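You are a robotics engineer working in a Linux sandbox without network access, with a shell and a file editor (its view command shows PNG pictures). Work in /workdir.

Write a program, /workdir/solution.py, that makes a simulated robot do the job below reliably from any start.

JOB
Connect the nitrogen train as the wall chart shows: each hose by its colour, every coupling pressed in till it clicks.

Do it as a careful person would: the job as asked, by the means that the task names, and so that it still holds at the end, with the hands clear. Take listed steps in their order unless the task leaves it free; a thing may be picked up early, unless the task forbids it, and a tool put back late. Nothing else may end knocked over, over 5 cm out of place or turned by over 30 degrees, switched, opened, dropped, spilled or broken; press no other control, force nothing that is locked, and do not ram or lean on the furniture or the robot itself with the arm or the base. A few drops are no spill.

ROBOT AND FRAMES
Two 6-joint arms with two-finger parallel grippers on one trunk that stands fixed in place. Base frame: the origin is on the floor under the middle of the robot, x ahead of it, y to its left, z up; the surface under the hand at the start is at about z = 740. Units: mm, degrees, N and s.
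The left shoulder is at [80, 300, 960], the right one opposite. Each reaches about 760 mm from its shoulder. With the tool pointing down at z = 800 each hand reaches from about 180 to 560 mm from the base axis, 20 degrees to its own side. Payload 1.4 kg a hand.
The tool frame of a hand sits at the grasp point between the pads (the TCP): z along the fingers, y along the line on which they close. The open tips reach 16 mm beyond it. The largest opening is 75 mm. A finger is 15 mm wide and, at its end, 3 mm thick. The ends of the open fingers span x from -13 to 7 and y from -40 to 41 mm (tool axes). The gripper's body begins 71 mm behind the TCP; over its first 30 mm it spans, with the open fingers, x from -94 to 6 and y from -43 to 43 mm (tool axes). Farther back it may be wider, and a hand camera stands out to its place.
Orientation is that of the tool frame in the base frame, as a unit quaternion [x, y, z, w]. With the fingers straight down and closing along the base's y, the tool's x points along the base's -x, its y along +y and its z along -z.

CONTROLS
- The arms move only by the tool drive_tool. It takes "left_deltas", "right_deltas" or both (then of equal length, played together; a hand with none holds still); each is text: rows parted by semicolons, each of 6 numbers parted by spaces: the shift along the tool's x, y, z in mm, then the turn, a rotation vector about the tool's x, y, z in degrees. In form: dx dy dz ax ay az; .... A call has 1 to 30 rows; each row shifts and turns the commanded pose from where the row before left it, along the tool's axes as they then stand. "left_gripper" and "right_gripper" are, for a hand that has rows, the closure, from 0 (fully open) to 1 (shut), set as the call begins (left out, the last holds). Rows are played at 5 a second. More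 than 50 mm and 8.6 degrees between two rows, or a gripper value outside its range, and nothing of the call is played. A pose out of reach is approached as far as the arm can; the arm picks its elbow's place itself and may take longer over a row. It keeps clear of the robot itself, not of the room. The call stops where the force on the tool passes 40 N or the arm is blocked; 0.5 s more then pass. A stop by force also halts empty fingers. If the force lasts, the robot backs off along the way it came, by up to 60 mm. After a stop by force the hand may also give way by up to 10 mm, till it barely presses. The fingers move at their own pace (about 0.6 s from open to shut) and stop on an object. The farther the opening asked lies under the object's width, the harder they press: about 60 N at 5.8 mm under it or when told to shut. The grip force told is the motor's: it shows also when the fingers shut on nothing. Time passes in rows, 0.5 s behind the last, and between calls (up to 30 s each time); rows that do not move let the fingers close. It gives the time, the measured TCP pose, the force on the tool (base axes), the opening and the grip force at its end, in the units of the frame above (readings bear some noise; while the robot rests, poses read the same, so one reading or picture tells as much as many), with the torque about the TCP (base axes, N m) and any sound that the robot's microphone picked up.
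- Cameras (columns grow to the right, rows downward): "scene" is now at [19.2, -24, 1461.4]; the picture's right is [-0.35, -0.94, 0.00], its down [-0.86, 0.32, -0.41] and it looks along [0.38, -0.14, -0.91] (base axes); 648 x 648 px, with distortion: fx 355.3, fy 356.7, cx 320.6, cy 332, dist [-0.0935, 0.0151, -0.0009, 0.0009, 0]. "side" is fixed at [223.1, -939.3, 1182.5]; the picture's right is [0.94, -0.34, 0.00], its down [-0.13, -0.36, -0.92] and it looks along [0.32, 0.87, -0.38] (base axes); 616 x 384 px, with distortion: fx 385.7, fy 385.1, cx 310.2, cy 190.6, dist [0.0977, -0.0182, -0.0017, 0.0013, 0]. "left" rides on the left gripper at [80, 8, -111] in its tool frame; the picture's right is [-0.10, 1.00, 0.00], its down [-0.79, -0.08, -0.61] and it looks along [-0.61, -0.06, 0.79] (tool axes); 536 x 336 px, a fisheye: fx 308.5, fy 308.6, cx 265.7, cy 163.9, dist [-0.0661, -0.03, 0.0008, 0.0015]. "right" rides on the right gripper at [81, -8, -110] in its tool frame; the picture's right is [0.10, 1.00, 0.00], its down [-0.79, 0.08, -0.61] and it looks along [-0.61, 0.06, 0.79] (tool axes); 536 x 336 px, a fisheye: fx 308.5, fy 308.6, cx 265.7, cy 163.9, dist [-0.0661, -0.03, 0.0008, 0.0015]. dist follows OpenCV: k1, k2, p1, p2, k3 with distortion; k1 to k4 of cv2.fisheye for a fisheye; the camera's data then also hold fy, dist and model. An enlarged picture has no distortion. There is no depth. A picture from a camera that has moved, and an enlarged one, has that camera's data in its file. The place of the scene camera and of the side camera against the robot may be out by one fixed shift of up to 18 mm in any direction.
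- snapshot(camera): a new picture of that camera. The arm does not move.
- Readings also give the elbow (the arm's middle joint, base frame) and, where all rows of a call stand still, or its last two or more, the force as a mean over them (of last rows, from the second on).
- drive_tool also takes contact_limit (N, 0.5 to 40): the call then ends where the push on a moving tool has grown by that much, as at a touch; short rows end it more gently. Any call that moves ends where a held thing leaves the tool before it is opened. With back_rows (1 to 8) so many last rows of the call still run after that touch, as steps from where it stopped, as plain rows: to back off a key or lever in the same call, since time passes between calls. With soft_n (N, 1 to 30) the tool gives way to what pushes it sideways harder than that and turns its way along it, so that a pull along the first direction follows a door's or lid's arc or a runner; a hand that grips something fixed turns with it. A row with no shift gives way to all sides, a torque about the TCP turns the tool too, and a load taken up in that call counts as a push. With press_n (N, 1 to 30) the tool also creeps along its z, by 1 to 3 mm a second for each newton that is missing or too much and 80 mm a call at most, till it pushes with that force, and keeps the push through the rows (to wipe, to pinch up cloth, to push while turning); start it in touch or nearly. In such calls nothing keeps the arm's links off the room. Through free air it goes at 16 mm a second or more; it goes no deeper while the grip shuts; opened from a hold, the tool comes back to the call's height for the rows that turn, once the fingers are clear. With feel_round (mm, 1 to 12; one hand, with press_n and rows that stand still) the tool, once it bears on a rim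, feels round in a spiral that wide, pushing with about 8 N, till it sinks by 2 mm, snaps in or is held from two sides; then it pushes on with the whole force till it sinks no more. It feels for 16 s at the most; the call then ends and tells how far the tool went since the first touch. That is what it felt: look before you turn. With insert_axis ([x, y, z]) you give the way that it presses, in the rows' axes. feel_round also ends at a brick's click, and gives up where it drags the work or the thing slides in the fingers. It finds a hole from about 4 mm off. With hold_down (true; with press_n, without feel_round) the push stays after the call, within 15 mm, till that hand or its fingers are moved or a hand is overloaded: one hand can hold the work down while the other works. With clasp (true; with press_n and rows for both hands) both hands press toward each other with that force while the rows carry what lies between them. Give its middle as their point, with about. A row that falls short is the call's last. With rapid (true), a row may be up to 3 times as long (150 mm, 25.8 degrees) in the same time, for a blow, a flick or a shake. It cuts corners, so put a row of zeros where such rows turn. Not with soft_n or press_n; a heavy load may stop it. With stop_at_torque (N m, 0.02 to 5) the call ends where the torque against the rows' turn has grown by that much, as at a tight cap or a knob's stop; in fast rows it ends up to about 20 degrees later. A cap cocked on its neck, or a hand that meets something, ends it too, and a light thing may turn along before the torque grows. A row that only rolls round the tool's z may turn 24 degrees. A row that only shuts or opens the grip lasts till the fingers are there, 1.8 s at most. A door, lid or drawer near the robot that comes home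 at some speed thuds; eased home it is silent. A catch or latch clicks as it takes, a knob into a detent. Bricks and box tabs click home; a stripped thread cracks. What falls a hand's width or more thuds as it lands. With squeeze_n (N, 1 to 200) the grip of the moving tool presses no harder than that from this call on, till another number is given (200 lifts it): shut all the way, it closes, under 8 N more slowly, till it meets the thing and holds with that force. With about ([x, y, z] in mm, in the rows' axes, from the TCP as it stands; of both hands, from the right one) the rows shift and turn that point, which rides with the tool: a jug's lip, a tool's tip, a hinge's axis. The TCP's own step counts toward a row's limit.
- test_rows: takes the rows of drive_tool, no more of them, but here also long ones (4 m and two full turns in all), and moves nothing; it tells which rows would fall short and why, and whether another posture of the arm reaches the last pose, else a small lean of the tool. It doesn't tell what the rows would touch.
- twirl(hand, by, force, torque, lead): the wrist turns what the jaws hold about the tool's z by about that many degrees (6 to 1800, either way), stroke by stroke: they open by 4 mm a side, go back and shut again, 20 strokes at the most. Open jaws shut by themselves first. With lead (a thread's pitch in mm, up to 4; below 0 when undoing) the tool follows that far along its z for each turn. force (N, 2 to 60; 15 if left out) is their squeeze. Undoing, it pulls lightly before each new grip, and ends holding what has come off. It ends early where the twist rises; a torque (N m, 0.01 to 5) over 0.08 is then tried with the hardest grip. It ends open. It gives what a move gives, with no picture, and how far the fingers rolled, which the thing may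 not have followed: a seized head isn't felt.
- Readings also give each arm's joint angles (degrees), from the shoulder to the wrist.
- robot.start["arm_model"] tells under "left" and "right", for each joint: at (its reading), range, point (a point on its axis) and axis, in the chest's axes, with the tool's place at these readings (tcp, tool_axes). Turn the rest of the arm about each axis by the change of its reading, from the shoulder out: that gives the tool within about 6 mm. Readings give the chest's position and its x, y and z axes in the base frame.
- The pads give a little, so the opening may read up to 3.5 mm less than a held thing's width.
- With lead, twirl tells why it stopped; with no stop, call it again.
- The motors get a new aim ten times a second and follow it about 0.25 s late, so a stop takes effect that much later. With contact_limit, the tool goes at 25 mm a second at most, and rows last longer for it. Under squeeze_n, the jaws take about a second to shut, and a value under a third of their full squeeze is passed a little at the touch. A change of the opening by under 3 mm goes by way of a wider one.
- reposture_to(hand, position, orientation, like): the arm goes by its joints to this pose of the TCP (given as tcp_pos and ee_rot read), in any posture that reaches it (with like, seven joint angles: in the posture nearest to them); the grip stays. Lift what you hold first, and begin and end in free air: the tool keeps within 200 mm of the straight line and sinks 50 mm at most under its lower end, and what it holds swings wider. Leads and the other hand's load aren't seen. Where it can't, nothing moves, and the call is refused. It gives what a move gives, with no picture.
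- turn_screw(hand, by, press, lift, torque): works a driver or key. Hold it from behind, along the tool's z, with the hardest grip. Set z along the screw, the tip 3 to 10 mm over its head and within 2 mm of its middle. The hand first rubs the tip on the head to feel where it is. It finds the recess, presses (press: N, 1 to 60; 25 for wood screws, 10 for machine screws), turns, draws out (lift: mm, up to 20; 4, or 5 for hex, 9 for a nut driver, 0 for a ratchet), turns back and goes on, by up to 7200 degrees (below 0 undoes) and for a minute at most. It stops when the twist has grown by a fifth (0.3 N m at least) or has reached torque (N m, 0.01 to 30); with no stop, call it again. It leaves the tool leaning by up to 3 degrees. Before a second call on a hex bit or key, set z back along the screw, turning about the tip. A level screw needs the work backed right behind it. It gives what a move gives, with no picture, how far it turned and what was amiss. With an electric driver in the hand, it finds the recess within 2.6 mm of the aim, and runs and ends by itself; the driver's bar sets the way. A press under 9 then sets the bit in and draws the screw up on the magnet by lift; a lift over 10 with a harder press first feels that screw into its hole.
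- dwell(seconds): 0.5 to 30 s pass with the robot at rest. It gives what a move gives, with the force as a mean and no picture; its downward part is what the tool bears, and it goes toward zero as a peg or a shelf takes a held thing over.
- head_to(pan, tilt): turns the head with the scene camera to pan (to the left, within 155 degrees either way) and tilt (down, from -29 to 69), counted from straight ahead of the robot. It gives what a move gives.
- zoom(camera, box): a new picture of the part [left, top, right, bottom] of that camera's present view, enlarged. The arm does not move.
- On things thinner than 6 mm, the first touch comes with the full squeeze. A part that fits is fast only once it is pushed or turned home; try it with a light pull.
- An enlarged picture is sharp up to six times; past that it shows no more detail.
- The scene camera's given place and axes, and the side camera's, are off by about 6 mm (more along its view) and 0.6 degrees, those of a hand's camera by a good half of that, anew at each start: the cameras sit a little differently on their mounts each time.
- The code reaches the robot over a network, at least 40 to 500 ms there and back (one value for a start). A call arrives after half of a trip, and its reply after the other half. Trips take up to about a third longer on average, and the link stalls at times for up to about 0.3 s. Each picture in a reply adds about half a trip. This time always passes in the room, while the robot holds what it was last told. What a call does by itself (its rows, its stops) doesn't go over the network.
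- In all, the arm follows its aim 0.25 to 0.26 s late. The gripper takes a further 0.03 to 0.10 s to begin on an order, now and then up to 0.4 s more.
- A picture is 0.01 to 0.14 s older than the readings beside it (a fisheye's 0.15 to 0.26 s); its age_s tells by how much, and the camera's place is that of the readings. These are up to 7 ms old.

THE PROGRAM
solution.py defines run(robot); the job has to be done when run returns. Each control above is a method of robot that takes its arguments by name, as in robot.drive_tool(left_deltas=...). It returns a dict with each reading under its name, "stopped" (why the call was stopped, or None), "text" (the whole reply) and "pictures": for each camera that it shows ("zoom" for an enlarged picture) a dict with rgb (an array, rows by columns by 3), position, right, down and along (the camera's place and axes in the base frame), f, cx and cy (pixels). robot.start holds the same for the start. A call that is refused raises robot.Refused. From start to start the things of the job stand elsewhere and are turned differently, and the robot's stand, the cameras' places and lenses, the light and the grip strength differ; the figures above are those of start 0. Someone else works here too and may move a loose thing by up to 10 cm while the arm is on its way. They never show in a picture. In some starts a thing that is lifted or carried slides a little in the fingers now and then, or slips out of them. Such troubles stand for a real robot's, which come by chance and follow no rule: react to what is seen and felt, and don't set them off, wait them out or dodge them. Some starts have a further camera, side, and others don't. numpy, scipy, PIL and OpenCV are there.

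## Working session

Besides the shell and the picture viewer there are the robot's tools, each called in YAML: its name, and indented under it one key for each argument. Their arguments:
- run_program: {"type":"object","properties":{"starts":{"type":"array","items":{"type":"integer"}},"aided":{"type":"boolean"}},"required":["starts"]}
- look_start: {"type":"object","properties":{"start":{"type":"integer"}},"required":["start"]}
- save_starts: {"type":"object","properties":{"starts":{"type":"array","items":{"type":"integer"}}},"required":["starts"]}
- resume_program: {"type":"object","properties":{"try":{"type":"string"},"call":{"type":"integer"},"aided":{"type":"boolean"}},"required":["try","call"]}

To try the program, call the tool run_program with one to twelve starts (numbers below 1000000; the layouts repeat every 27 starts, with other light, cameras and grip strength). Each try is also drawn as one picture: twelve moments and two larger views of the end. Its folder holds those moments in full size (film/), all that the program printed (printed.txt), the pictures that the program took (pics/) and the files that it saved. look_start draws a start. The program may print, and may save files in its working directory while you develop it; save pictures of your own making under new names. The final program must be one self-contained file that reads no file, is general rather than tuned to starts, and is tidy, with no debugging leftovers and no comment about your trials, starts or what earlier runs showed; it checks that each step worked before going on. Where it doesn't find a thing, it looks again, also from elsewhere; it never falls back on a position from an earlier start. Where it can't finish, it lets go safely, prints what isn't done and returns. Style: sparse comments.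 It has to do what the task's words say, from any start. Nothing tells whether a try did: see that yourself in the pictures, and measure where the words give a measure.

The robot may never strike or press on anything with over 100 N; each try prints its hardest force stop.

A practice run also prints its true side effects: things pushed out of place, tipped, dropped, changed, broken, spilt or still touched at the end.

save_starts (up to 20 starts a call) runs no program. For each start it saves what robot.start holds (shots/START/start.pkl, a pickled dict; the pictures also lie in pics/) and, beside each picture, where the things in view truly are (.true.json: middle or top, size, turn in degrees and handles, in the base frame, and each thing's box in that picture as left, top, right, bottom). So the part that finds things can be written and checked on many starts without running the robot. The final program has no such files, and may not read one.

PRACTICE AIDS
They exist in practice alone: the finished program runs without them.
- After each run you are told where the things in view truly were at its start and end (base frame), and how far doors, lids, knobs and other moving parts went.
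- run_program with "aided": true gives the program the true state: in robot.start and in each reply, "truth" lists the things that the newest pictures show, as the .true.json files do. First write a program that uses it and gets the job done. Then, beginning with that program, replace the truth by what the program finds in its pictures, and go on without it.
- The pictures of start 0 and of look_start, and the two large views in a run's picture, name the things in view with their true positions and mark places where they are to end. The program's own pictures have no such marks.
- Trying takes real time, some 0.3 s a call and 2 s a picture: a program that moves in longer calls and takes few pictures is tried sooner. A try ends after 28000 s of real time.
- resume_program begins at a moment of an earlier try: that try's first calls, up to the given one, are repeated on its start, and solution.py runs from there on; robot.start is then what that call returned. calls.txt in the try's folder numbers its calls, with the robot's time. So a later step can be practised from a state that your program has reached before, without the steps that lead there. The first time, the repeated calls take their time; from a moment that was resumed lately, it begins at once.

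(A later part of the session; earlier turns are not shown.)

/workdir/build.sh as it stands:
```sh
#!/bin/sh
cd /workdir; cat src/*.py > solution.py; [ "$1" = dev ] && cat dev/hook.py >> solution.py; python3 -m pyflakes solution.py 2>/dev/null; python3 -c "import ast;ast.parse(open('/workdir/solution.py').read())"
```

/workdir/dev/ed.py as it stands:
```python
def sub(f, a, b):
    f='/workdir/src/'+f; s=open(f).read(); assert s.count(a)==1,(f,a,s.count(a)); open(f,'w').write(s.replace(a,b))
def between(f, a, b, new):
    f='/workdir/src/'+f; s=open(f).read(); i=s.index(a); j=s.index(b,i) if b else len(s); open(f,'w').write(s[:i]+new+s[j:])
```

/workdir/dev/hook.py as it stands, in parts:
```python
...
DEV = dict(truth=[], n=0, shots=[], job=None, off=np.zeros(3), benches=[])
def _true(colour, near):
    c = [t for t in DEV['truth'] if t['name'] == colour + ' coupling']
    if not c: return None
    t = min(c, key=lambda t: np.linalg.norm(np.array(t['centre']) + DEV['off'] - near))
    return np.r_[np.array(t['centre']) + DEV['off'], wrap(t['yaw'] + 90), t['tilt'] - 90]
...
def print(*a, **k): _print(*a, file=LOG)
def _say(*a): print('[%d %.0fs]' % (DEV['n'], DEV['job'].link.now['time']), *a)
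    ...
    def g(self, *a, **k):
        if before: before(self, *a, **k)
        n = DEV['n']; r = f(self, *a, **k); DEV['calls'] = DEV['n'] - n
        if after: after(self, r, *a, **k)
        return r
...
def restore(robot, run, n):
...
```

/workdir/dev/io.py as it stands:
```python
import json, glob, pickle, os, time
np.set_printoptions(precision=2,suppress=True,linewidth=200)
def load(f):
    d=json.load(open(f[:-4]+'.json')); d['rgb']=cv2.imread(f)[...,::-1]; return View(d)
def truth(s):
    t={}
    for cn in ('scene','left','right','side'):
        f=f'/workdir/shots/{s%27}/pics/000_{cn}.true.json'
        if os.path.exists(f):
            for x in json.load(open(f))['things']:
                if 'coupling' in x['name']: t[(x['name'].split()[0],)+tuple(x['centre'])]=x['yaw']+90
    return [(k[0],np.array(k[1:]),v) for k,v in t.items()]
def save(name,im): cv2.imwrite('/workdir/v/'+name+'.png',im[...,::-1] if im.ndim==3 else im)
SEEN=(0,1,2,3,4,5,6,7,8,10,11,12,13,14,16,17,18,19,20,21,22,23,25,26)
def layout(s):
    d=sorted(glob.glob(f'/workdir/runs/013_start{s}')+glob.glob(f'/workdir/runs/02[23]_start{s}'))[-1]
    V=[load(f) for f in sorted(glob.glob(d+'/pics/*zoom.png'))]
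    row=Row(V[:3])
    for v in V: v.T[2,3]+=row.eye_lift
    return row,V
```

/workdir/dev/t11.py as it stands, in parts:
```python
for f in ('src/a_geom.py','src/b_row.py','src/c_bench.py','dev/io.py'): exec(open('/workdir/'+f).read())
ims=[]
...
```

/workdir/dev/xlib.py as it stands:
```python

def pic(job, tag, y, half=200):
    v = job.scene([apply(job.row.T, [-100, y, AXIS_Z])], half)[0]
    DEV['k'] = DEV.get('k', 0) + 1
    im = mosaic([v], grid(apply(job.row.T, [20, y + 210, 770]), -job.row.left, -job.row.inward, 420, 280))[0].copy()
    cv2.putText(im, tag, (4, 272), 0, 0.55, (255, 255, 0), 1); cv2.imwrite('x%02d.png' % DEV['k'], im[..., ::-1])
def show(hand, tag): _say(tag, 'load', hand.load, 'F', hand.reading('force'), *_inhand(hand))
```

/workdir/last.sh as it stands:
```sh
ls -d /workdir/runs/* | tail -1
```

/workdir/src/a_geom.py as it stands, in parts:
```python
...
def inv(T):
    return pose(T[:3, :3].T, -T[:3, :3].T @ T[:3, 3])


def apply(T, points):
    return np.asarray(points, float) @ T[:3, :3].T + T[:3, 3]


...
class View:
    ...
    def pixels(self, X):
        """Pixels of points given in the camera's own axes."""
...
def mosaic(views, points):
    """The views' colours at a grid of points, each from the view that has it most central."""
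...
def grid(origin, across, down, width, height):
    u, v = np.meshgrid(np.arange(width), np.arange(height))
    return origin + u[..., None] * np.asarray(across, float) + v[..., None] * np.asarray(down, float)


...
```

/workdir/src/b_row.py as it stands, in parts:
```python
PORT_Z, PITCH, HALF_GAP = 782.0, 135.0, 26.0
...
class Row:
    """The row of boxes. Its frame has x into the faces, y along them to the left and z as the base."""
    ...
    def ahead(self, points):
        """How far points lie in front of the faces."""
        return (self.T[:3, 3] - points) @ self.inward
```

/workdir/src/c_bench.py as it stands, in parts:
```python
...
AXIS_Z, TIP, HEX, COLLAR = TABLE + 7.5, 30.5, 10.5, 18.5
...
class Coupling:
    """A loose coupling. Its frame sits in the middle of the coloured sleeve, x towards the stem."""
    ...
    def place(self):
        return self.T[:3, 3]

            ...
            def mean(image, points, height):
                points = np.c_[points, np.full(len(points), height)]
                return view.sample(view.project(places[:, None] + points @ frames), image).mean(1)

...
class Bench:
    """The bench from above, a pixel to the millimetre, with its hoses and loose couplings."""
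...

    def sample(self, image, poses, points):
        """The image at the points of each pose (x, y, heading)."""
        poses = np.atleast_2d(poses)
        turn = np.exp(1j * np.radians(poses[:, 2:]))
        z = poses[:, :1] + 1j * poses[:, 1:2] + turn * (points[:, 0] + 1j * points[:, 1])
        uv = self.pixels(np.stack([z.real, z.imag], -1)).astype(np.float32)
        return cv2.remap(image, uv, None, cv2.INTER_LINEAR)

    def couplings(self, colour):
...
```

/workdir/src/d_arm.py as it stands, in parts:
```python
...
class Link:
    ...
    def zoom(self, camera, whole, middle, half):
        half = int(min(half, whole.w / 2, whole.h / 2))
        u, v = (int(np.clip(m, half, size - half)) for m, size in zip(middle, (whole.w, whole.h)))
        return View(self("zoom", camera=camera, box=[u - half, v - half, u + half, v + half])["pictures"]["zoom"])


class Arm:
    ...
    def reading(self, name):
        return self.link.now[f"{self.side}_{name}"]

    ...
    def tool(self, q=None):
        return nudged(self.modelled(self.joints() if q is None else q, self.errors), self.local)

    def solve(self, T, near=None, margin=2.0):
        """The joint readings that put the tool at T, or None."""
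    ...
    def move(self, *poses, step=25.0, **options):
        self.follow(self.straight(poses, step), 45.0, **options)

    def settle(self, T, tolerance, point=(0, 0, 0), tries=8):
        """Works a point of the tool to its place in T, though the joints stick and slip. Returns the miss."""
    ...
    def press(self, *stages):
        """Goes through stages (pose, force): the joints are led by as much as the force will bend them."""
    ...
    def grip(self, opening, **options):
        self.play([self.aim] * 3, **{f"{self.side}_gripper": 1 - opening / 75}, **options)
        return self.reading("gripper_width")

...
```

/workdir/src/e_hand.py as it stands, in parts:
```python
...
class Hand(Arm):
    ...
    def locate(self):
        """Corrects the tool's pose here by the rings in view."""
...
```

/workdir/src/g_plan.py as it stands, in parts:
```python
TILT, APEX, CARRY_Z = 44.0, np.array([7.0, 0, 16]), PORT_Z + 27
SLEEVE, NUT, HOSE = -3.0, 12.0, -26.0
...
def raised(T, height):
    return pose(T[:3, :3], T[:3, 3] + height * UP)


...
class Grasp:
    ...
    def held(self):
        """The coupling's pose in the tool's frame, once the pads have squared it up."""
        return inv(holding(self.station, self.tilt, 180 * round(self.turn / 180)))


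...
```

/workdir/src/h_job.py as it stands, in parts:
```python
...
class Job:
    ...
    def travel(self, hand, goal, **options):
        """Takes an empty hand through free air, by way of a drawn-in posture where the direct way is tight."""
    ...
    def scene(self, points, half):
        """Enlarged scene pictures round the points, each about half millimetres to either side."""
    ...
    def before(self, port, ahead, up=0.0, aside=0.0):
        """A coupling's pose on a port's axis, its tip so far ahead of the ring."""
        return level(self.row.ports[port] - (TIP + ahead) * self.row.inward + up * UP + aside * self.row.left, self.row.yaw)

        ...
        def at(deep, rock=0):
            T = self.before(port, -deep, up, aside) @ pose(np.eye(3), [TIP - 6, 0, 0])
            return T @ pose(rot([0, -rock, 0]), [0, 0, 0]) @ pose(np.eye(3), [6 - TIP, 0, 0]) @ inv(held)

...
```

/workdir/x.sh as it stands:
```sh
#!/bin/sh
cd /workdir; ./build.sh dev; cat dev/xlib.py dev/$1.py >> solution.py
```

View /workdir/v/a.png

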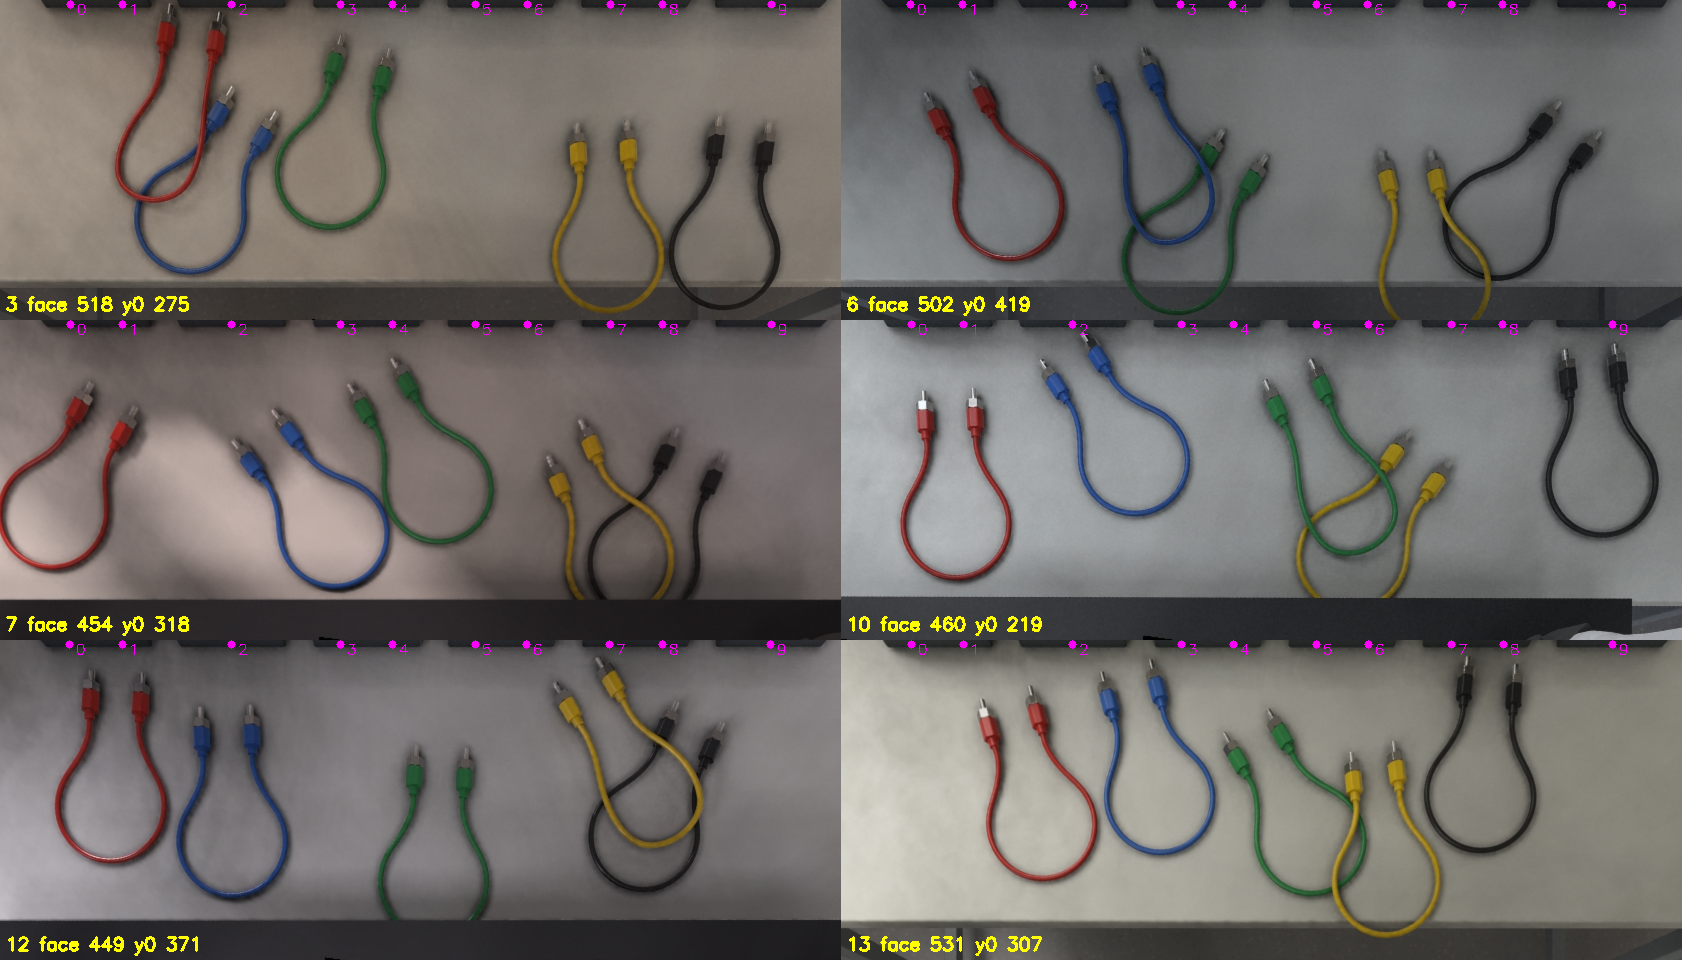

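View /workdir/v/b.png

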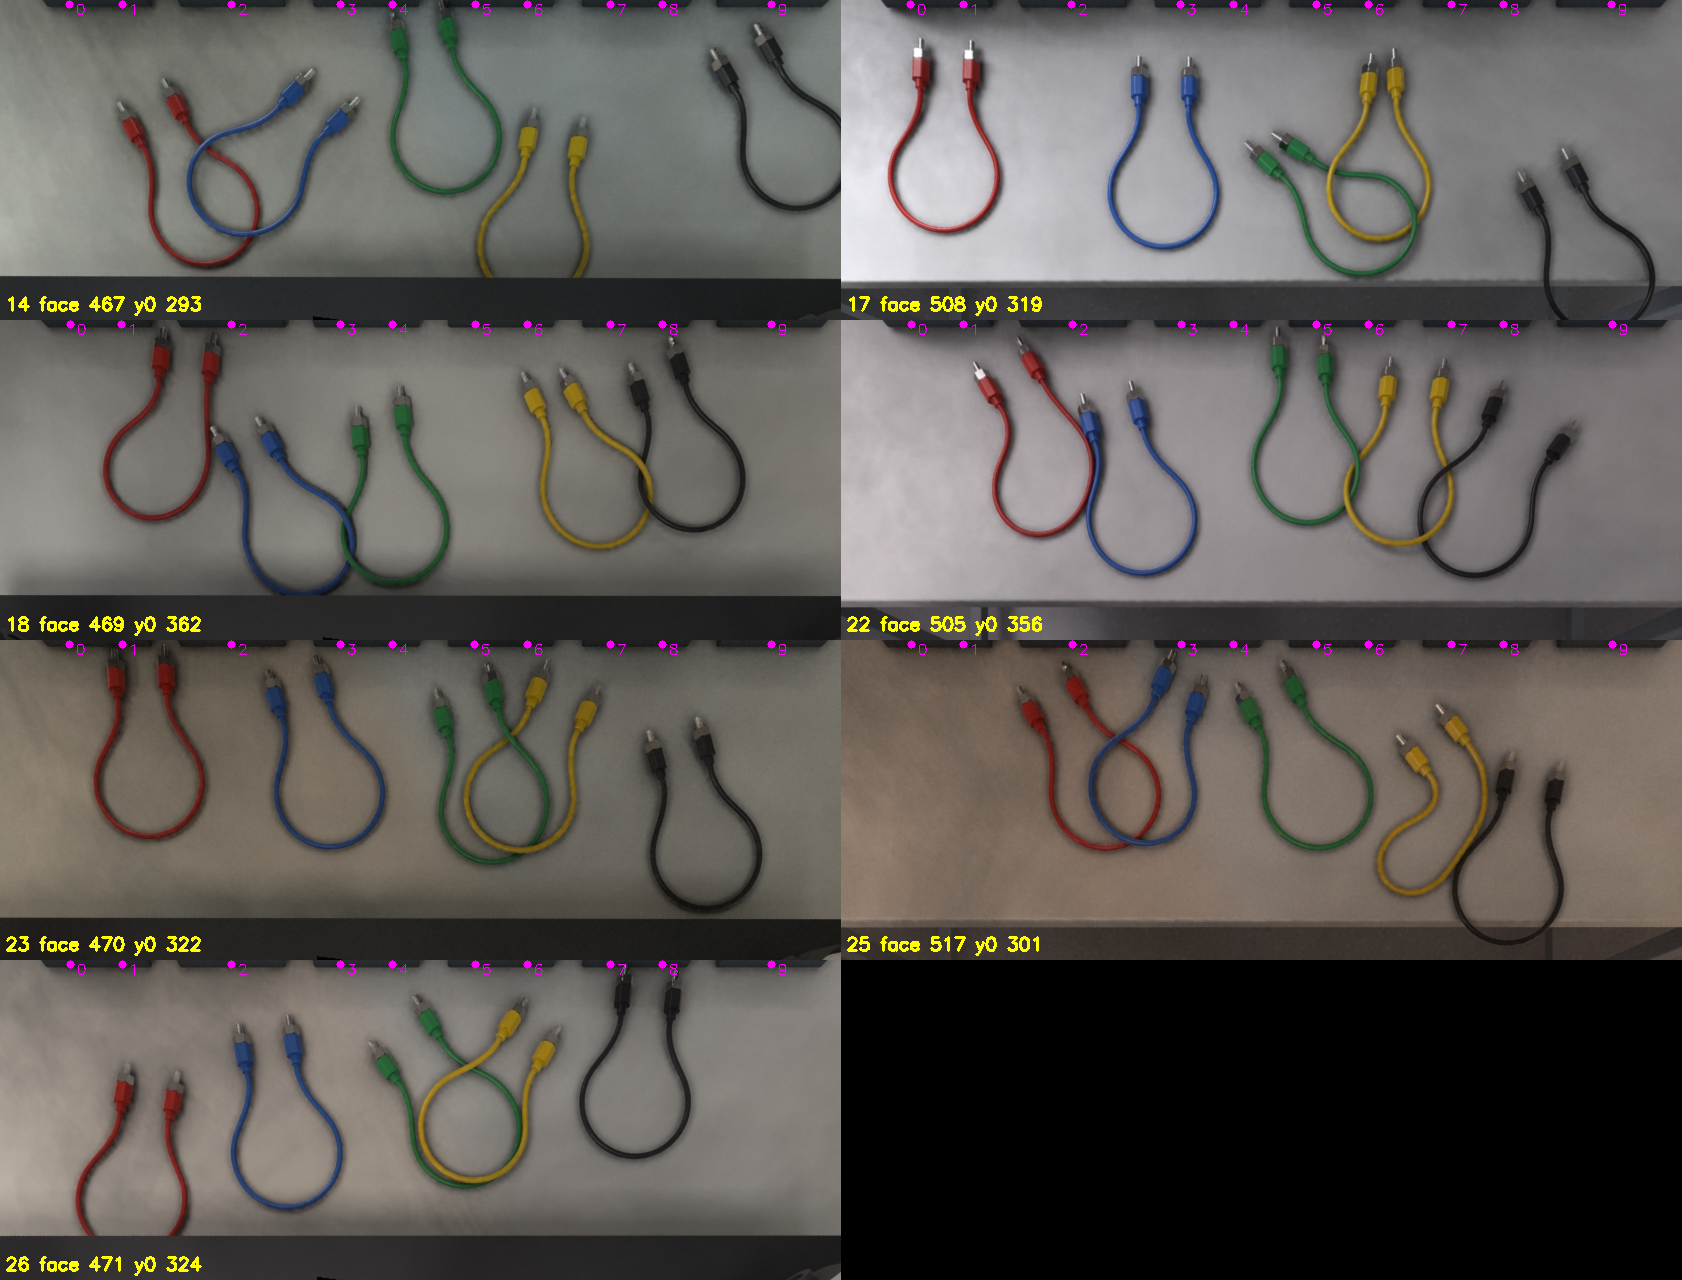

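```bash
cd /workdir
cat > src/c_hose.py <<'EOF'


STRIDE, HOSE_LENGTH = 5.0, 350.0


def flat(points):
    return points[..., 0] + 1j * points[..., 1]


class Hose:
    """A hose's line on the bench as the scene camera sees it, from one coupling's tip to the other's."""

    LEAD = np.arange(TIP, -COLLAR, -STRIDE)

    def __init__(self, bench, ends):
        self.colour, self.bench = ends[0].colour, bench
        others = np.max([share * (name != self.colour) for name, share in bench.shares.items()], 0)
        unknown = bench.hidden | (np.arange(len(others))[:, None] > bench.depth - 6) * (self.colour == "black")
        ridge = 1.2 * cv2.GaussianBlur(bench.shares[self.colour], (0, 0), 2.2)
        support = np.maximum(ridge, np.maximum(0.5 * cv2.GaussianBlur(others, (0, 0), 1.5), 0.5 * unknown))
        (a, way_a, score_a), (b, way_b, score_b) = (self.follow(support.astype(np.float32), end) for end in ends)
        join = (b[:, -1] - a[:, -1, None]) / way_a[:, None]
        bend = np.angle(-way_b / way_a[:, None])
        scores = (score_a[:, None] + score_b - ((join.real - 22) / 14) ** 2
                  - ((join.imag - join.real * bend / 2) / 2.5) ** 2 - (bend / 0.5) ** 2)
        i, j = np.unravel_index(scores.argmax(), scores.shape)
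        self.score = scores[i, j] / (2 * a.shape[1])
        leads = [flat(apply(end.T, np.outer(self.LEAD, [1, 0, 0]))) for end in ends]
        line = np.r_[leads[0], a[i], b[j, ::-1], leads[1][::-1]]
        steps = np.diff(line)
        leftwards = np.angle(steps[1:] / steps[:-1]).sum() > 0
        self.ends, self.line = (ends, line) if leftwards else (ends[::-1], line[::-1])

    def follow(self, support, end):
        """The likeliest ways from a coupling to near the hose's middle: points, last directions and scores."""
        points = flat(apply(end.T, [[-COLLAR, 0, 0]]))[:, None]
        way, bend, score = -np.exp(1j * np.radians([end.heading])), np.zeros(1), np.zeros(1)
        for _ in range(int(HOSE_LENGTH / 2 / STRIDE) - 2):
            parent, change = (g.ravel() for g in np.meshgrid(np.arange(len(score)), [0, 1.5, -1.5, 4, -4, 9, -9]))
            bend = bend[parent] + change
            way = way[parent] * np.exp(1j * np.radians(bend))
            point = points[parent, -1] + STRIDE * way
            score = score[parent] + self.bench.at(support, point) - (change / 12) ** 2 - (bend / 35) ** 2
            order = np.argsort(-score)
            cells = np.round(np.c_[point.real, point.imag, np.angle(way) * 16][order] / 1.5)
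            keep = order[np.sort(np.unique(cells, axis=0, return_index=True)[1])[:400]]
            points, way, bend, score = np.c_[points[parent[keep]], point[keep]], way[keep], bend[keep], score[keep]
        return points, way, score

    def showing(self, index, point):
        """How clearly this hose shows at a point of its line."""
        if min(index, len(self.line) - 2 - index) < (TIP - HEX) / STRIDE:
            return 0.45
        way = self.line[index + 1] - self.line[index]
        return self.bench.at(self.bench.shares[self.colour], point + way / abs(way) * np.arange(-2, 3)).mean()

    def crossings(self, other):
        """Where this hose crosses another: the place on each line, and above 0 where this one is on top."""
        found = []
        for i, j, point in meetings(self.line, other.line):
            found.append((i, j, self.showing(i, point) - other.showing(j, point)))
        return found

    def encloses(self, points):
        """How far points lie inside the loop, which is closed off at the boxes."""
        reach = flat(self.bench.row.inward) * 200
        outline = np.r_[self.line[0] + reach, self.line, self.line[-1] + reach]
        outline = np.float32(np.c_[outline.real, outline.imag])
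        return np.array([cv2.pointPolygonTest(outline, (float(p.real), float(p.imag)), True) for p in points])


def meetings(a, b):
    """Where two lines cross: the index of the stretch on each, and the point."""
    u, v, offset = np.diff(a)[:, None], np.diff(b), b[:-1] - a[:-1, None]
    with np.errstate(all="ignore"):
        s, t = (offset / v).imag / (u / v).imag, (offset / u).imag / -(v / u).imag
    return [(i, j, a[i] + s[i, j] * u[i, 0]) for i, j in np.argwhere((s >= 0) & (s < 1) & (t >= 0) & (t < 1))]
EOF
python3 - <<'EOF'
exec(open('/workdir/dev/ed.py').read())
sub('c_bench.py','''    def sample(self, image, poses, points):
        """The image at the points of each pose (x, y, heading)."""
        poses = np.atleast_2d(poses)
        turn = np.exp(1j * np.radians(poses[:, 2:]))
        z = poses[:, :1] + 1j * poses[:, 1:2] + turn * (points[:, 0] + 1j * points[:, 1])
        uv = self.pixels(np.stack([z.real, z.imag], -1)).astype(np.float32)
        return cv2.remap(image, uv, None, cv2.INTER_LINEAR)
''','''    def at(self, image, points):
        """The image at points given as x + iy."""
        uv = self.pixels(np.stack([points.real, points.imag], -1)).astype(np.float32)
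        values = cv2.remap(image, uv.reshape(len(uv), -1, 2), None, cv2.INTER_LINEAR, borderMode=cv2.BORDER_REPLICATE)
        return values.reshape(points.shape)

    def sample(self, image, poses, points):
        """The image at the points of each pose (x, y, heading)."""
        poses = np.atleast_2d(poses)
        return self.at(image, flat(poses)[:, None] + np.exp(1j * np.radians(poses[:, 2:])) * flat(points))
''')
EOF
cat > dev/t13.py <<'EOF'
for f in ('src/a_geom.py','src/b_row.py','src/c_bench.py','src/c_hose.py','dev/io.py'): exec(open('/workdir/'+f).read())
ims=[]
for s in SEEN:
    row,V=layout(s); t=time.time()
    B=Bench(V[-3:],row); im=B.image.copy(); H=[]; msg=''
    for k in B.shares:
        C=B.couplings(k)
        if len(C)<2: msg+=' %s:%d'%(k,len(C)); continue
        if len(C)>2: msg+=' %s:%s'%(k,[round(float(c.score),2) for c in C])
        H.append(Hose(B,C[:2]))
    t=time.time()-t
    for h in H:
        uv=B.pixels(np.c_[h.line.real,h.line.imag]); cv2.polylines(im,[np.int32(uv*16)],False,(255,255,255),1,cv2.LINE_AA,4); cv2.circle(im,tuple(map(int,uv[0])),4,(255,0,255),-1)
    X=[(a.colour[:3],b.colour[:3],[(int(i),int(j),round(float(w),1)) for i,j,w in a.crossings(b)]) for a,b in combinations(H,2) if a.crossings(b)]
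    print(s,'t%.1f'%t,msg,' '.join('%.2f/%.0f'%(h.score,np.abs(np.diff(h.line)).sum()-98) for h in H),X)
    cv2.putText(im,str(s),(140,330),0,0.8,(255,255,0),2); ims.append(im[:,110:-110])
ims=[cv2.resize(i,None,fx=0.7,fy=0.7,interpolation=cv2.INTER_AREA) for i in ims]
save('a',np.vstack([np.hstack(ims[i:i+3]) for i in range(0,24,3)]))
EOF
python3 dev/t13.py
```

```text
0 t1.1  0.84/355 0.85/349 0.81/353 0.70/353 0.90/346 []
1 t0.9  0.82/356 0.84/356 0.81/350 0.84/355 0.86/352 [('gre', 'blu', [(20, 69, -1.0), (51, 43, 1.0)])]
2 t1.0  0.85/351 0.84/355 0.79/349 0.82/355 0.76/347 [('gre', 'blu', [(21, 69, -1.0), (53, 41, 1.0)])]
3 t0.9  0.86/345 0.86/351 0.83/354 0.80/351 0.85/349 [('red', 'blu', [(43, 29, 1.0), (59, 13, 1.0)])]
4 t0.9  0.85/355 0.83/354 -0.18/417 0.84/351 0.84/350 [('gre', 'blu', [(17, 61, 1.0), (42, 33, -1.0)])]
5 t0.9  0.89/348 0.85/352 0.85/352 0.85/355 0.83/352 [('yel', 'gre', [(25, 78, 1.0), (57, 56, 1.0)])]
6 t0.9  0.85/357 0.75/351 0.81/348 0.88/344 0.79/352 [('yel', 'bla', [(58, 46, 1.0), (73, 33, 1.0)]), ('gre', 'blu', [(7, 60, -1.0), (26, 33, -1.0)])]
7 t1.1  0.88/348 0.42/403 0.82/351 0.85/351 0.71/348 [('yel', 'bla', [(43, 47, 0.0), (66, 17, 1.0)])]
8 t0.9  0.86/347 0.72/355 0.85/351 0.87/353 0.83/353 []
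10 t1.0  black:[0.93, 0.92, 0.8] 0.85/350 0.65/354 0.87/351 0.87/352 0.92/351 [('yel', 'gre', [(10, 59, -1.0), (28, 30, -1.0)])]
11 t0.9  0.84/359 0.85/353 0.83/356 0.86/356 0.85/352 []
12 t1.1  0.86/353 0.83/353 0.64/347 0.86/352 0.69/353 [('yel', 'bla', [(25, 25, 1.0), (46, 66, 1.0), (54, 73, 1.0), (65, 8, 0.9)])]
13 t0.9  0.81/356 0.84/351 0.80/353 0.84/356 0.83/352 [('yel', 'gre', [(12, 59, 1.0), (27, 43, 1.0)])]
14 t0.8  black:1 0.79/352 0.61/348 0.82/353 0.84/350 [('red', 'blu', [(48, 50, -1.0), (70, 27, -1.0)])]
16 t1.0  0.84/346 0.87/352 0.85/350 0.85/351 0.88/348 []
17 t0.9  0.84/353 0.79/352 0.80/351 0.84/353 0.78/349 [('yel', 'gre', [(25, 72, 1.0), (49, 50, -1.0)])]
18 t1.0  blue:[0.98, 0.98, 0.71] 0.87/352 0.82/353 0.82/349 0.84/353 0.82/343 [('yel', 'bla', [(52, 29, -1.0), (60, 21, 1.0)]), ('gre', 'blu', [(23, 58, -1.0), (31, 51, 1.0)])]
19 t1.0  black:[0.98, 0.97, 0.69] 0.85/353 0.80/351 0.83/352 0.84/351 0.73/353 [('yel', 'bla', [(46, 23, 1.0), (58, 13, -1.0)])]
20 t0.9  0.81/361 0.80/350 0.84/357 0.84/357 0.81/346 [('yel', 'gre', [(17, 51, -0.9), (30, 43, 1.0)])]
21 t0.9  0.81/349 0.84/353 0.84/352 0.87/353 0.84/352 []
22 t1.0  0.78/357 0.80/348 0.78/357 0.85/355 0.78/353 [('yel', 'gre', [(22, 59, -1.0), (31, 51, 1.0)]), ('yel', 'bla', [(48, 37, 1.0), (64, 21, -0.9)])]
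23 t1.0  0.87/354 0.81/352 0.82/353 0.86/353 0.85/351 [('yel', 'gre', [(17, 71, -1.0), (46, 43, 1.0)])]
25 t1.1  0.83/356 0.80/350 0.83/351 0.87/354 0.82/351 [('red', 'blu', [(43, 43, -1.0), (67, 21, -1.0)])]
26 t1.0  0.67/349 0.86/352 0.75/351 0.84/352 0.85/351 [('yel', 'gre', [(18, 68, 1.0), (52, 43, 1.0)])]
```

View /workdir/v/a.png

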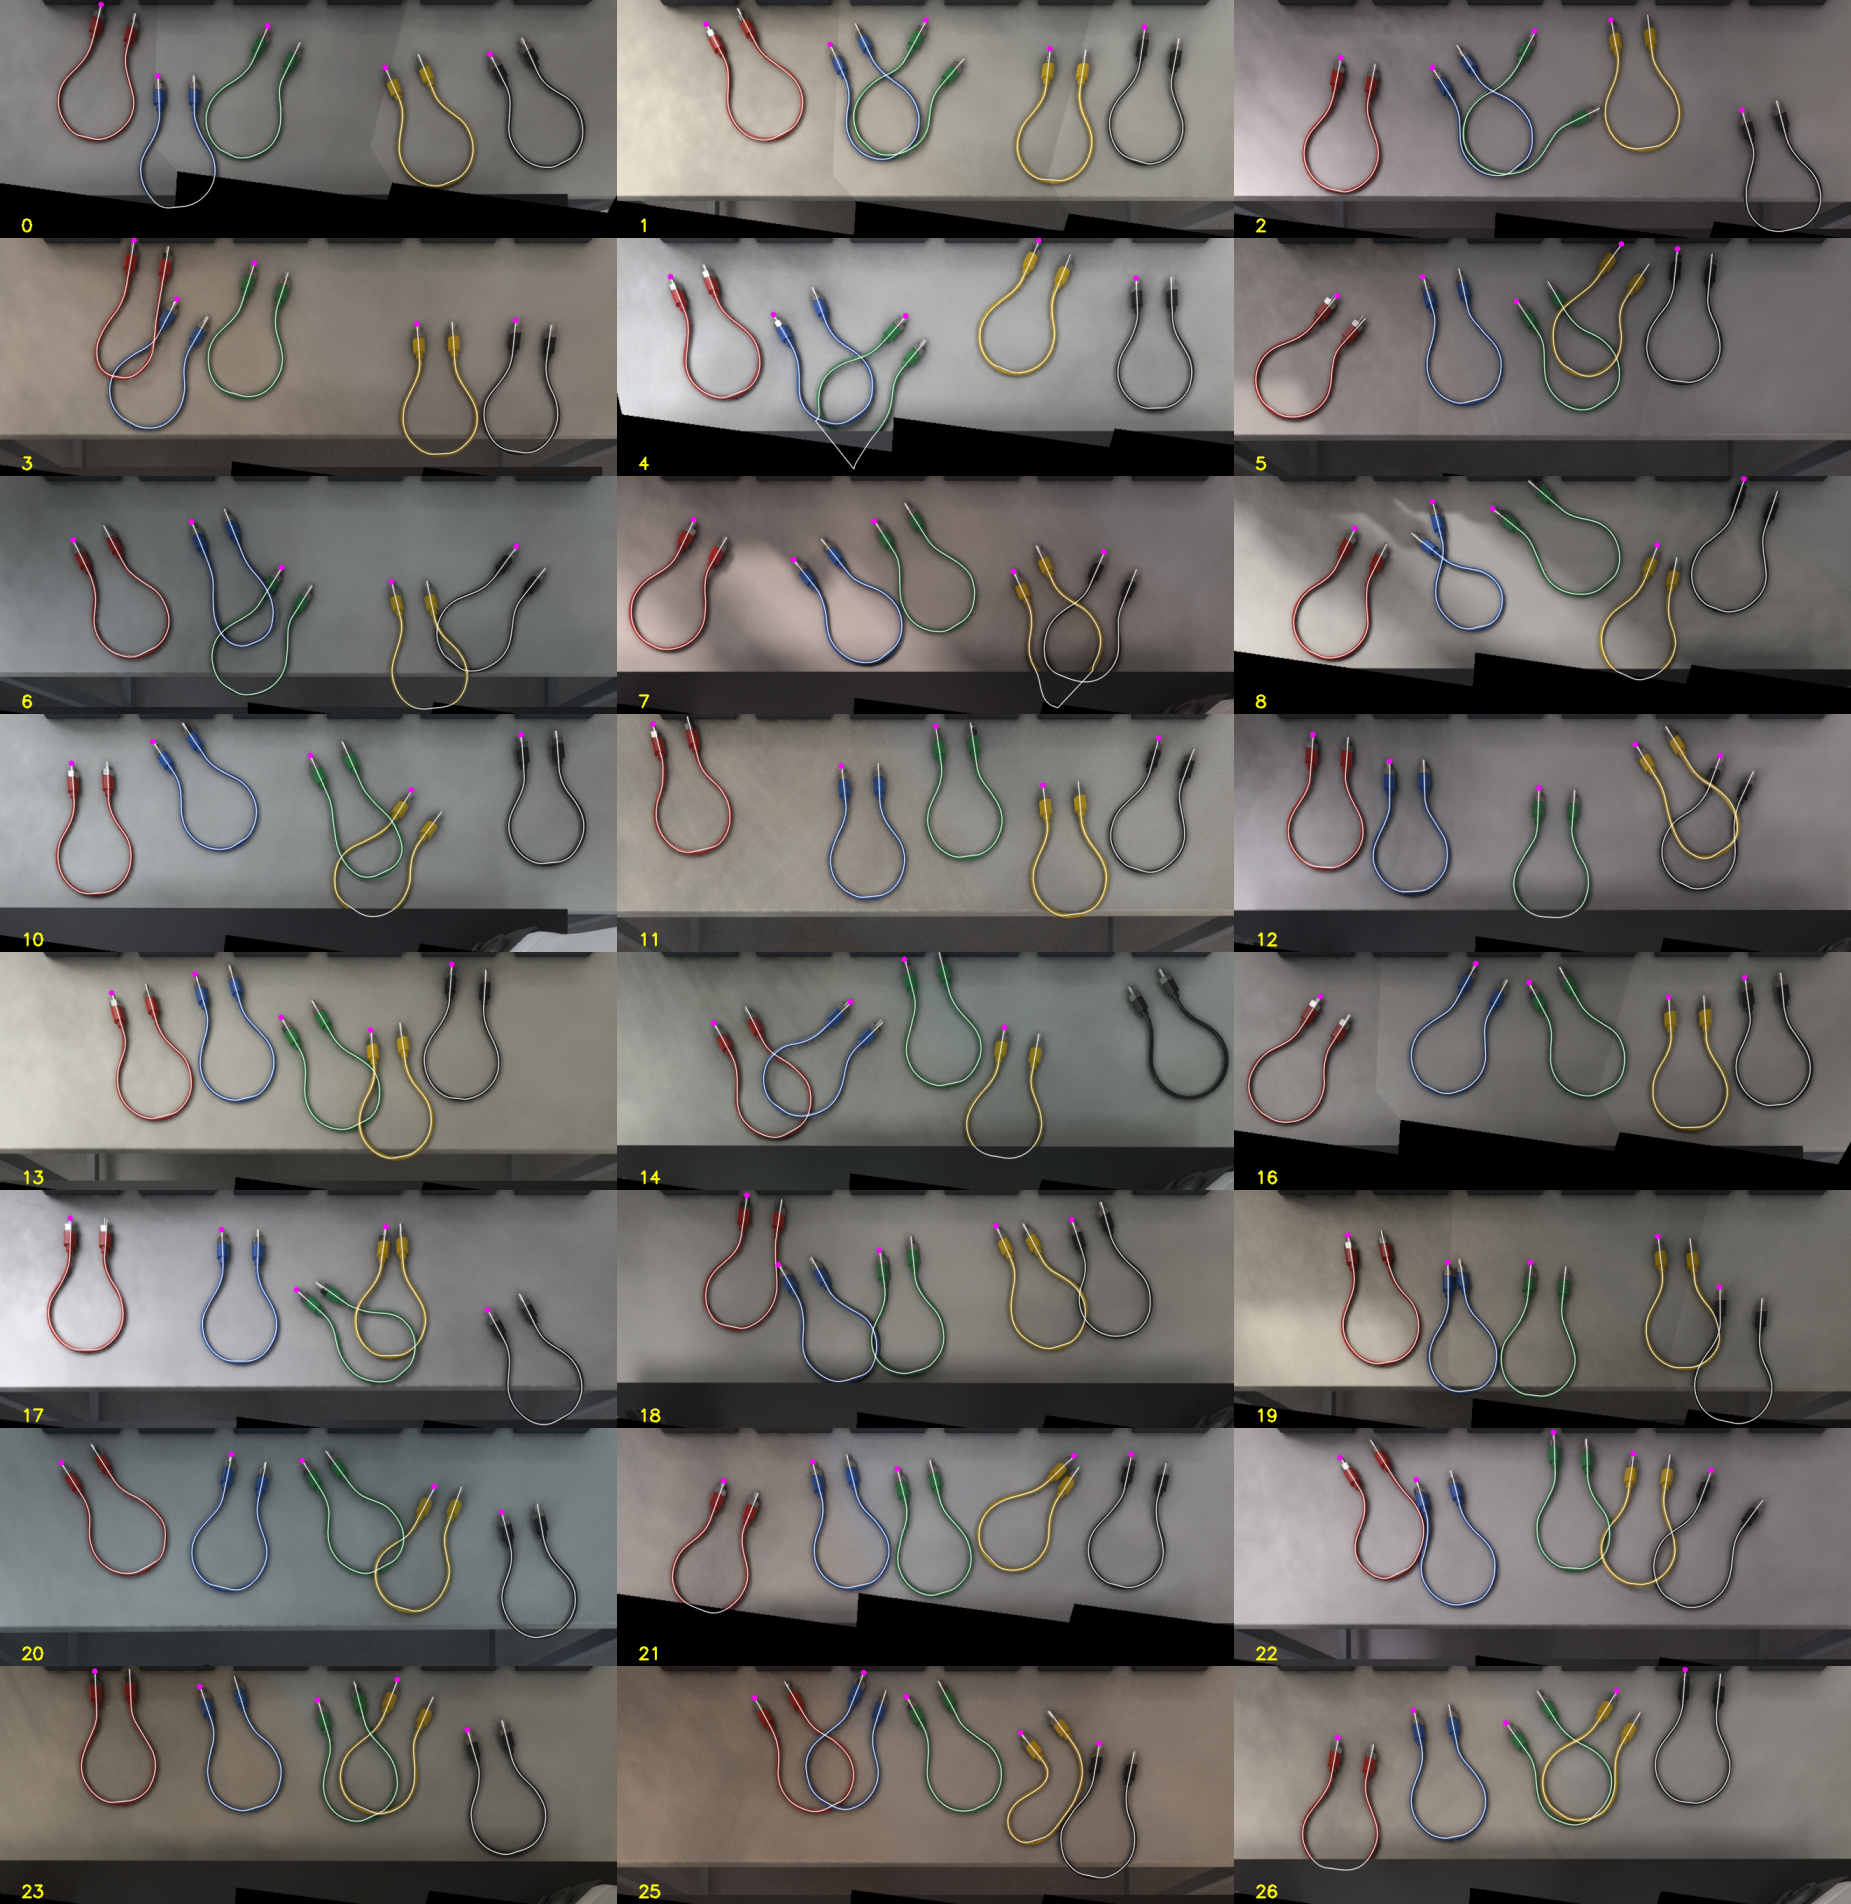

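```bash
cd /workdir; cat > dev/t14.py <<'EOF'
for f in ('src/a_geom.py','src/b_row.py','src/c_bench.py','src/c_hose.py','dev/io.py'): exec(open('/workdir/'+f).read())
out=[]
for s in (14,10,19,8):
    row,V=layout(s); B=Bench(V[-3:],row)
    print(s,[(B.pixels(c.place[:2]).round(),round(c.heading),round(float(c.score),2)) for c in B.couplings('black')])
    out.append(np.vstack([B.image[:200,740:1000],np.uint8(B.shares['black'][:200,740:1000,None]*[255,255,255])]))
save('a',cv2.resize(np.hstack(out),None,fx=1.7,fy=1.7))
EOF
python3 dev/t14.py
```

```text
14 [(array([857.,  76.]), 30, 0.7)]
10 [(array([907.,  54.]), 4, 0.93), (array([857.,  60.]), 4, 0.92), (array([1094.,   85.]), -50, 0.8)]
19 [(array([862., 185.]), -4, 0.98), (array([804., 169.]), 0, 0.97), (array([792., 231.]), 160, 0.69)]
8 [(array([877.,  50.]), -18, 0.95), (array([829.,  33.]), -18, 0.91)]
```

View /workdir/v/a.png

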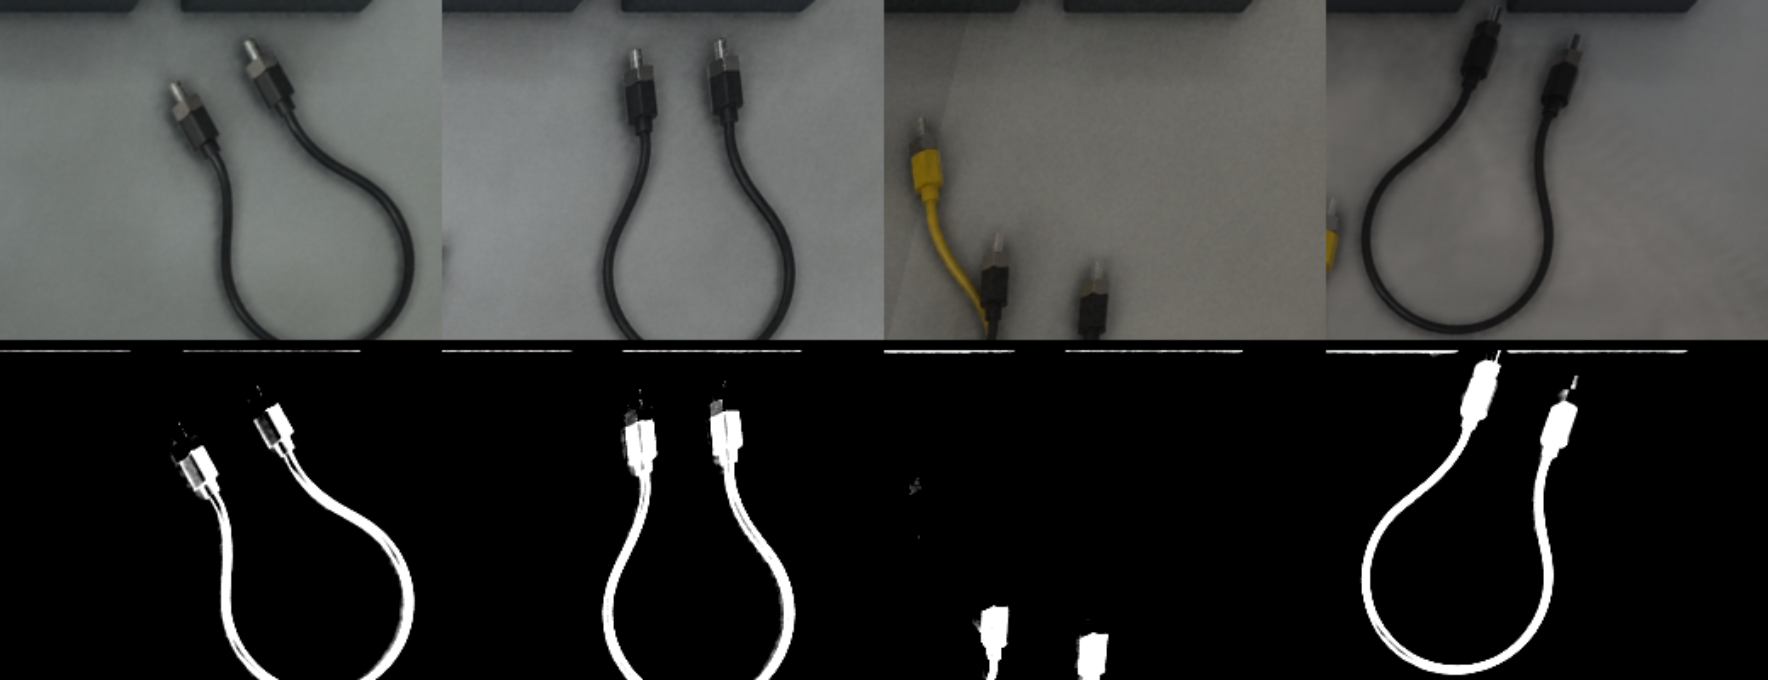

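```bash
cd /workdir; cat > dev/x5.py <<'EOF'
def run(robot):
    job = restore(robot, '020_start0', 792); hand = job.hands[1]; port = 7; row = job.row
    job.scene([apply(row.T, [-30, y, PORT_Z]) for y in np.linspace(row.y[0] - 40, row.y[-1] + 40, 5)[1:-1]], 160)
    c = Coupling('yellow', job.before(port, -9), 1); g = DEV['g'] = Grasp(hand, c, SLEEVE, TILT, 0, 30, 0, 0); held = g.held(); T = g.tool()
    def st(tag):
        B = hand.tool() @ held; t = _true('yellow', B[:3, 3])
        _say(tag, 'true depth %.1f' % (24.5 - row.ahead(t[:3])), 'own %.1f' % -row.ahead(apply(B, [TIP, 0, 0])), 'F', hand.reading('force'), hand.reading('gripper_width'))
    job.travel(hand, hand.solve(raised(T, 50), margin=0), right_gripper=0.6); hand.locate()
    hand.move(raised(T, 14), step=15); hand.settle(raised(T, 13), [2.5, 2, 3], APEX); hand.move(T, step=5); hand.settle(T, [2, 1.5, 1.5], APEX); st('open')
    hand.grip(0, squeeze_n=200); st('shut')
    def push(F, deep):
        try: hand.press((job.before(port, -deep) @ inv(held), F * row.inward), (job.before(port, -deep) @ inv(held), 1.01 * F * row.inward), (job.before(port, -deep) @ inv(held), 0.3 * F * row.inward))
        except Trouble as e: print(e)
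        st('push %d' % F)
    push(-4, 6); push(-7, 4); push(10, 10); push(21, 15)
    for F in (-6, -10, -14, -18, -22, -26, -30): push(F, 12 + 0.25 * F)
EOF
./x.sh x5
```

```text
(no output)
```

resume_program:
  try: "020_start0"
  call: 792
  aided: true

```text
start 0: the program ran to its end; ended at 702 s after 20 calls; force stops 0; side effects: train yellow hose b is still touched; picture: runs/024_start0/film.png
truly, at the start (base frame, mm): blue hose middle [230.0, 51.0, 743.0]; blue coupling middle [332.0, 77.0, 747.0], turned -90.0 degrees; blue coupling middle [332.0, 27.0, 747.0], turned -89.0 degrees; red hose middle [329.0, 166.0, 743.0]; red coupling middle [434.0, 165.0, 747.0], turned -105.0 degrees; red coupling middle [421.0, 116.0, 747.0], turned -105.0 degrees; yellow hose middle [261.0, -318.0, 743.0]; yellow coupling middle [346.0, -256.0, 747.0], turned -68.0 degrees; yellow coupling middle [364.0, -303.0, 747.0], turned -68.0 degrees; green hose middle [301.0, -46.0, 743.0]; green coupling middle [404.0, -68.0, 747.0], turned -116.0 degrees; green coupling middle [381.0, -113.0, 747.0], turned -116.0 degrees; black hose middle [287.0, -476.0, 743.0]; black coupling middle [366.0, -407.0, 747.0], turned -63.0 degrees; black coupling middle [389.0, -452.0, 747.0], turned -62.0 degrees
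truly, at the end (base frame, mm): blue hose middle [249.0, 52.0, 743.0]; blue coupling middle [363.0, 63.0, 747.0], turned -94.0 degrees; blue coupling middle [335.0, 28.0, 747.0], turned -86.0 degrees; red hose middle [356.0, 52.0, 768.0]; red coupling middle [448.0, 161.0, 782.0], turned -88.0 degrees; red coupling middle [448.0, -56.0, 782.0], turned -92.0 degrees; yellow hose middle [332.0, -215.0, 757.0]; yellow coupling middle [447.0, -109.0, 782.0], turned -88.0 degrees; yellow coupling middle [387.0, -322.0, 749.0], turned -91.0 degrees; green hose middle [353.0, -271.0, 765.0]; green coupling middle [448.0, -192.0, 781.0], turned -90.0 degrees; green coupling middle [448.0, -378.0, 783.0], turned -92.0 degrees; black hose middle [363.0, -371.0, 764.0]; black coupling middle [448.0, -244.0, 782.0], turned -88.0 degrees; black coupling middle [448.0, -487.0, 782.0], turned -92.0 degrees; funnel middle [-60.0, 690.0, 962.0], turned -160.0 degrees
```

```bash
cd /workdir; d=$(sh last.sh); cut -c1-200 $d/log.txt
```

```text
[800 678s] open true depth 10.1 own 7.4 F [-0.5, -0.6, -0.2] 30.0
[801 680s]    grip 15.0 F [1.2, 0.1, 0.6] true-nominal [ 1.8  1.1 -1.6] yaw -0 pitch -3
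[801 680s] shut true depth 10.1 own 8.2 F [1.2, 0.1, 0.6] 15.0
[802 681s] push -4 true depth 10.1 own 7.7 F [1.2, -0.1, -0.5] 15.0
[803 683s] push -7 true depth 10.1 own 7.3 F [4.7, -0.4, -0.9] 15.0
[804 686s] push 10 true depth 10.1 own 9.0 F [-8.6, -0.2, 5.3] 15.0
[805 689s] push 21 true depth 13.1 own 13.0 F [-10.8, 1.1, 2.0] 15.0
[806 691s] push -6 true depth 13.1 own 10.6 F [4.8, 0.6, -0.2] 15.0
[807 693s] push -10 true depth 13.1 own 10.5 F [1.4, -0.9, 0.1] 15.0
[808 696s] push -14 true depth 12.1 own 9.4 F [6.2, -0.1, -0.1] 15.0
[809 698s]   ! pop stopped in row 6 (right hand): the arm was blocked; the commanded pose is now the measured one ["row 5 (row 5: the arm would meet the robot's body; short by 6.0 mm and 1.0 degrees)"
the right arm: stopped in row 6 (right hand): the arm was blocked; the commanded pose is now the measured one
[809 698s] push -18 true depth -4.9 own -7.0 F [-2.1, 0.7, 0.2] 15.0
[810 700s]   ! None None ["row 6 (row 6: the arm would meet the robot's body; short by 9.0 mm and 2.0 degrees)"]
the right arm: out of reach
[810 700s] push -22 true depth -47.9 own -53.8 F [2.3, -0.1, 7.5] 15.0
[811 700s]   ! None None ["row 1 (row 1: the arm would meet the robot's body; short by 22.0 mm and 4.0 degrees)"]
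the right arm: out of reach
[811 700s] push -26 true depth -47.9 own -54.0 F [2.1, 0.8, 9.2] 15.0
[812 701s]   ! None None ["row 1 (row 1: the arm would meet the robot's body; short by 26.0 mm and 5.0 degrees)"]
the right arm: out of reach
[812 701s] push -30 true depth -47.9 own -54.2 F [2.1, 0.1, 8.4] 15.0
```

```bash
cd /workdir
cat > dev/t15.py <<'EOF'
for f in ('src/a_geom.py','src/b_row.py','src/c_bench.py','src/c_hose.py','dev/io.py'): exec(open('/workdir/'+f).read())
out=[]
for d in ('020_start0','019_start1'):
    F=sorted(glob.glob(f'/workdir/runs/{d}/pics/*zoom.png')); V=[load(f) for f in F]
    V=[v for v in V if v.T[2,3]>1300]
    row=Row(V[:3])
    for v in V: v.T[2,3]+=row.eye_lift
    W=V[-3:]
    out.append(np.hstack([mosaic(W,grid(p+12*row.inward+18*row.left,-row.left/4,-row.inward/4,144,280))[0] for p in row.ports]))
    if d[:3]=='020':
        W=[load(f) for f in sorted(glob.glob('/workdir/runs/024_start0/pics/*zoom.png'))][-3:]
        for v in W: v.T[2,3]+=row.eye_lift
        out.append(np.hstack([mosaic(W,grid(p+12*row.inward+18*row.left,-row.left/4,-row.inward/4,144,280))[0] for p in row.ports]))
im=np.vstack(out); im=np.uint8(255*(im/255.)**0.7)
for k in range(len(out)):
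    for a in (0,6.5,27.5): im[k*280+int((12+a)*4),::4]=(255,0,255)
save('a',im)
EOF
python3 dev/t15.py
```

```text
(no output)
```

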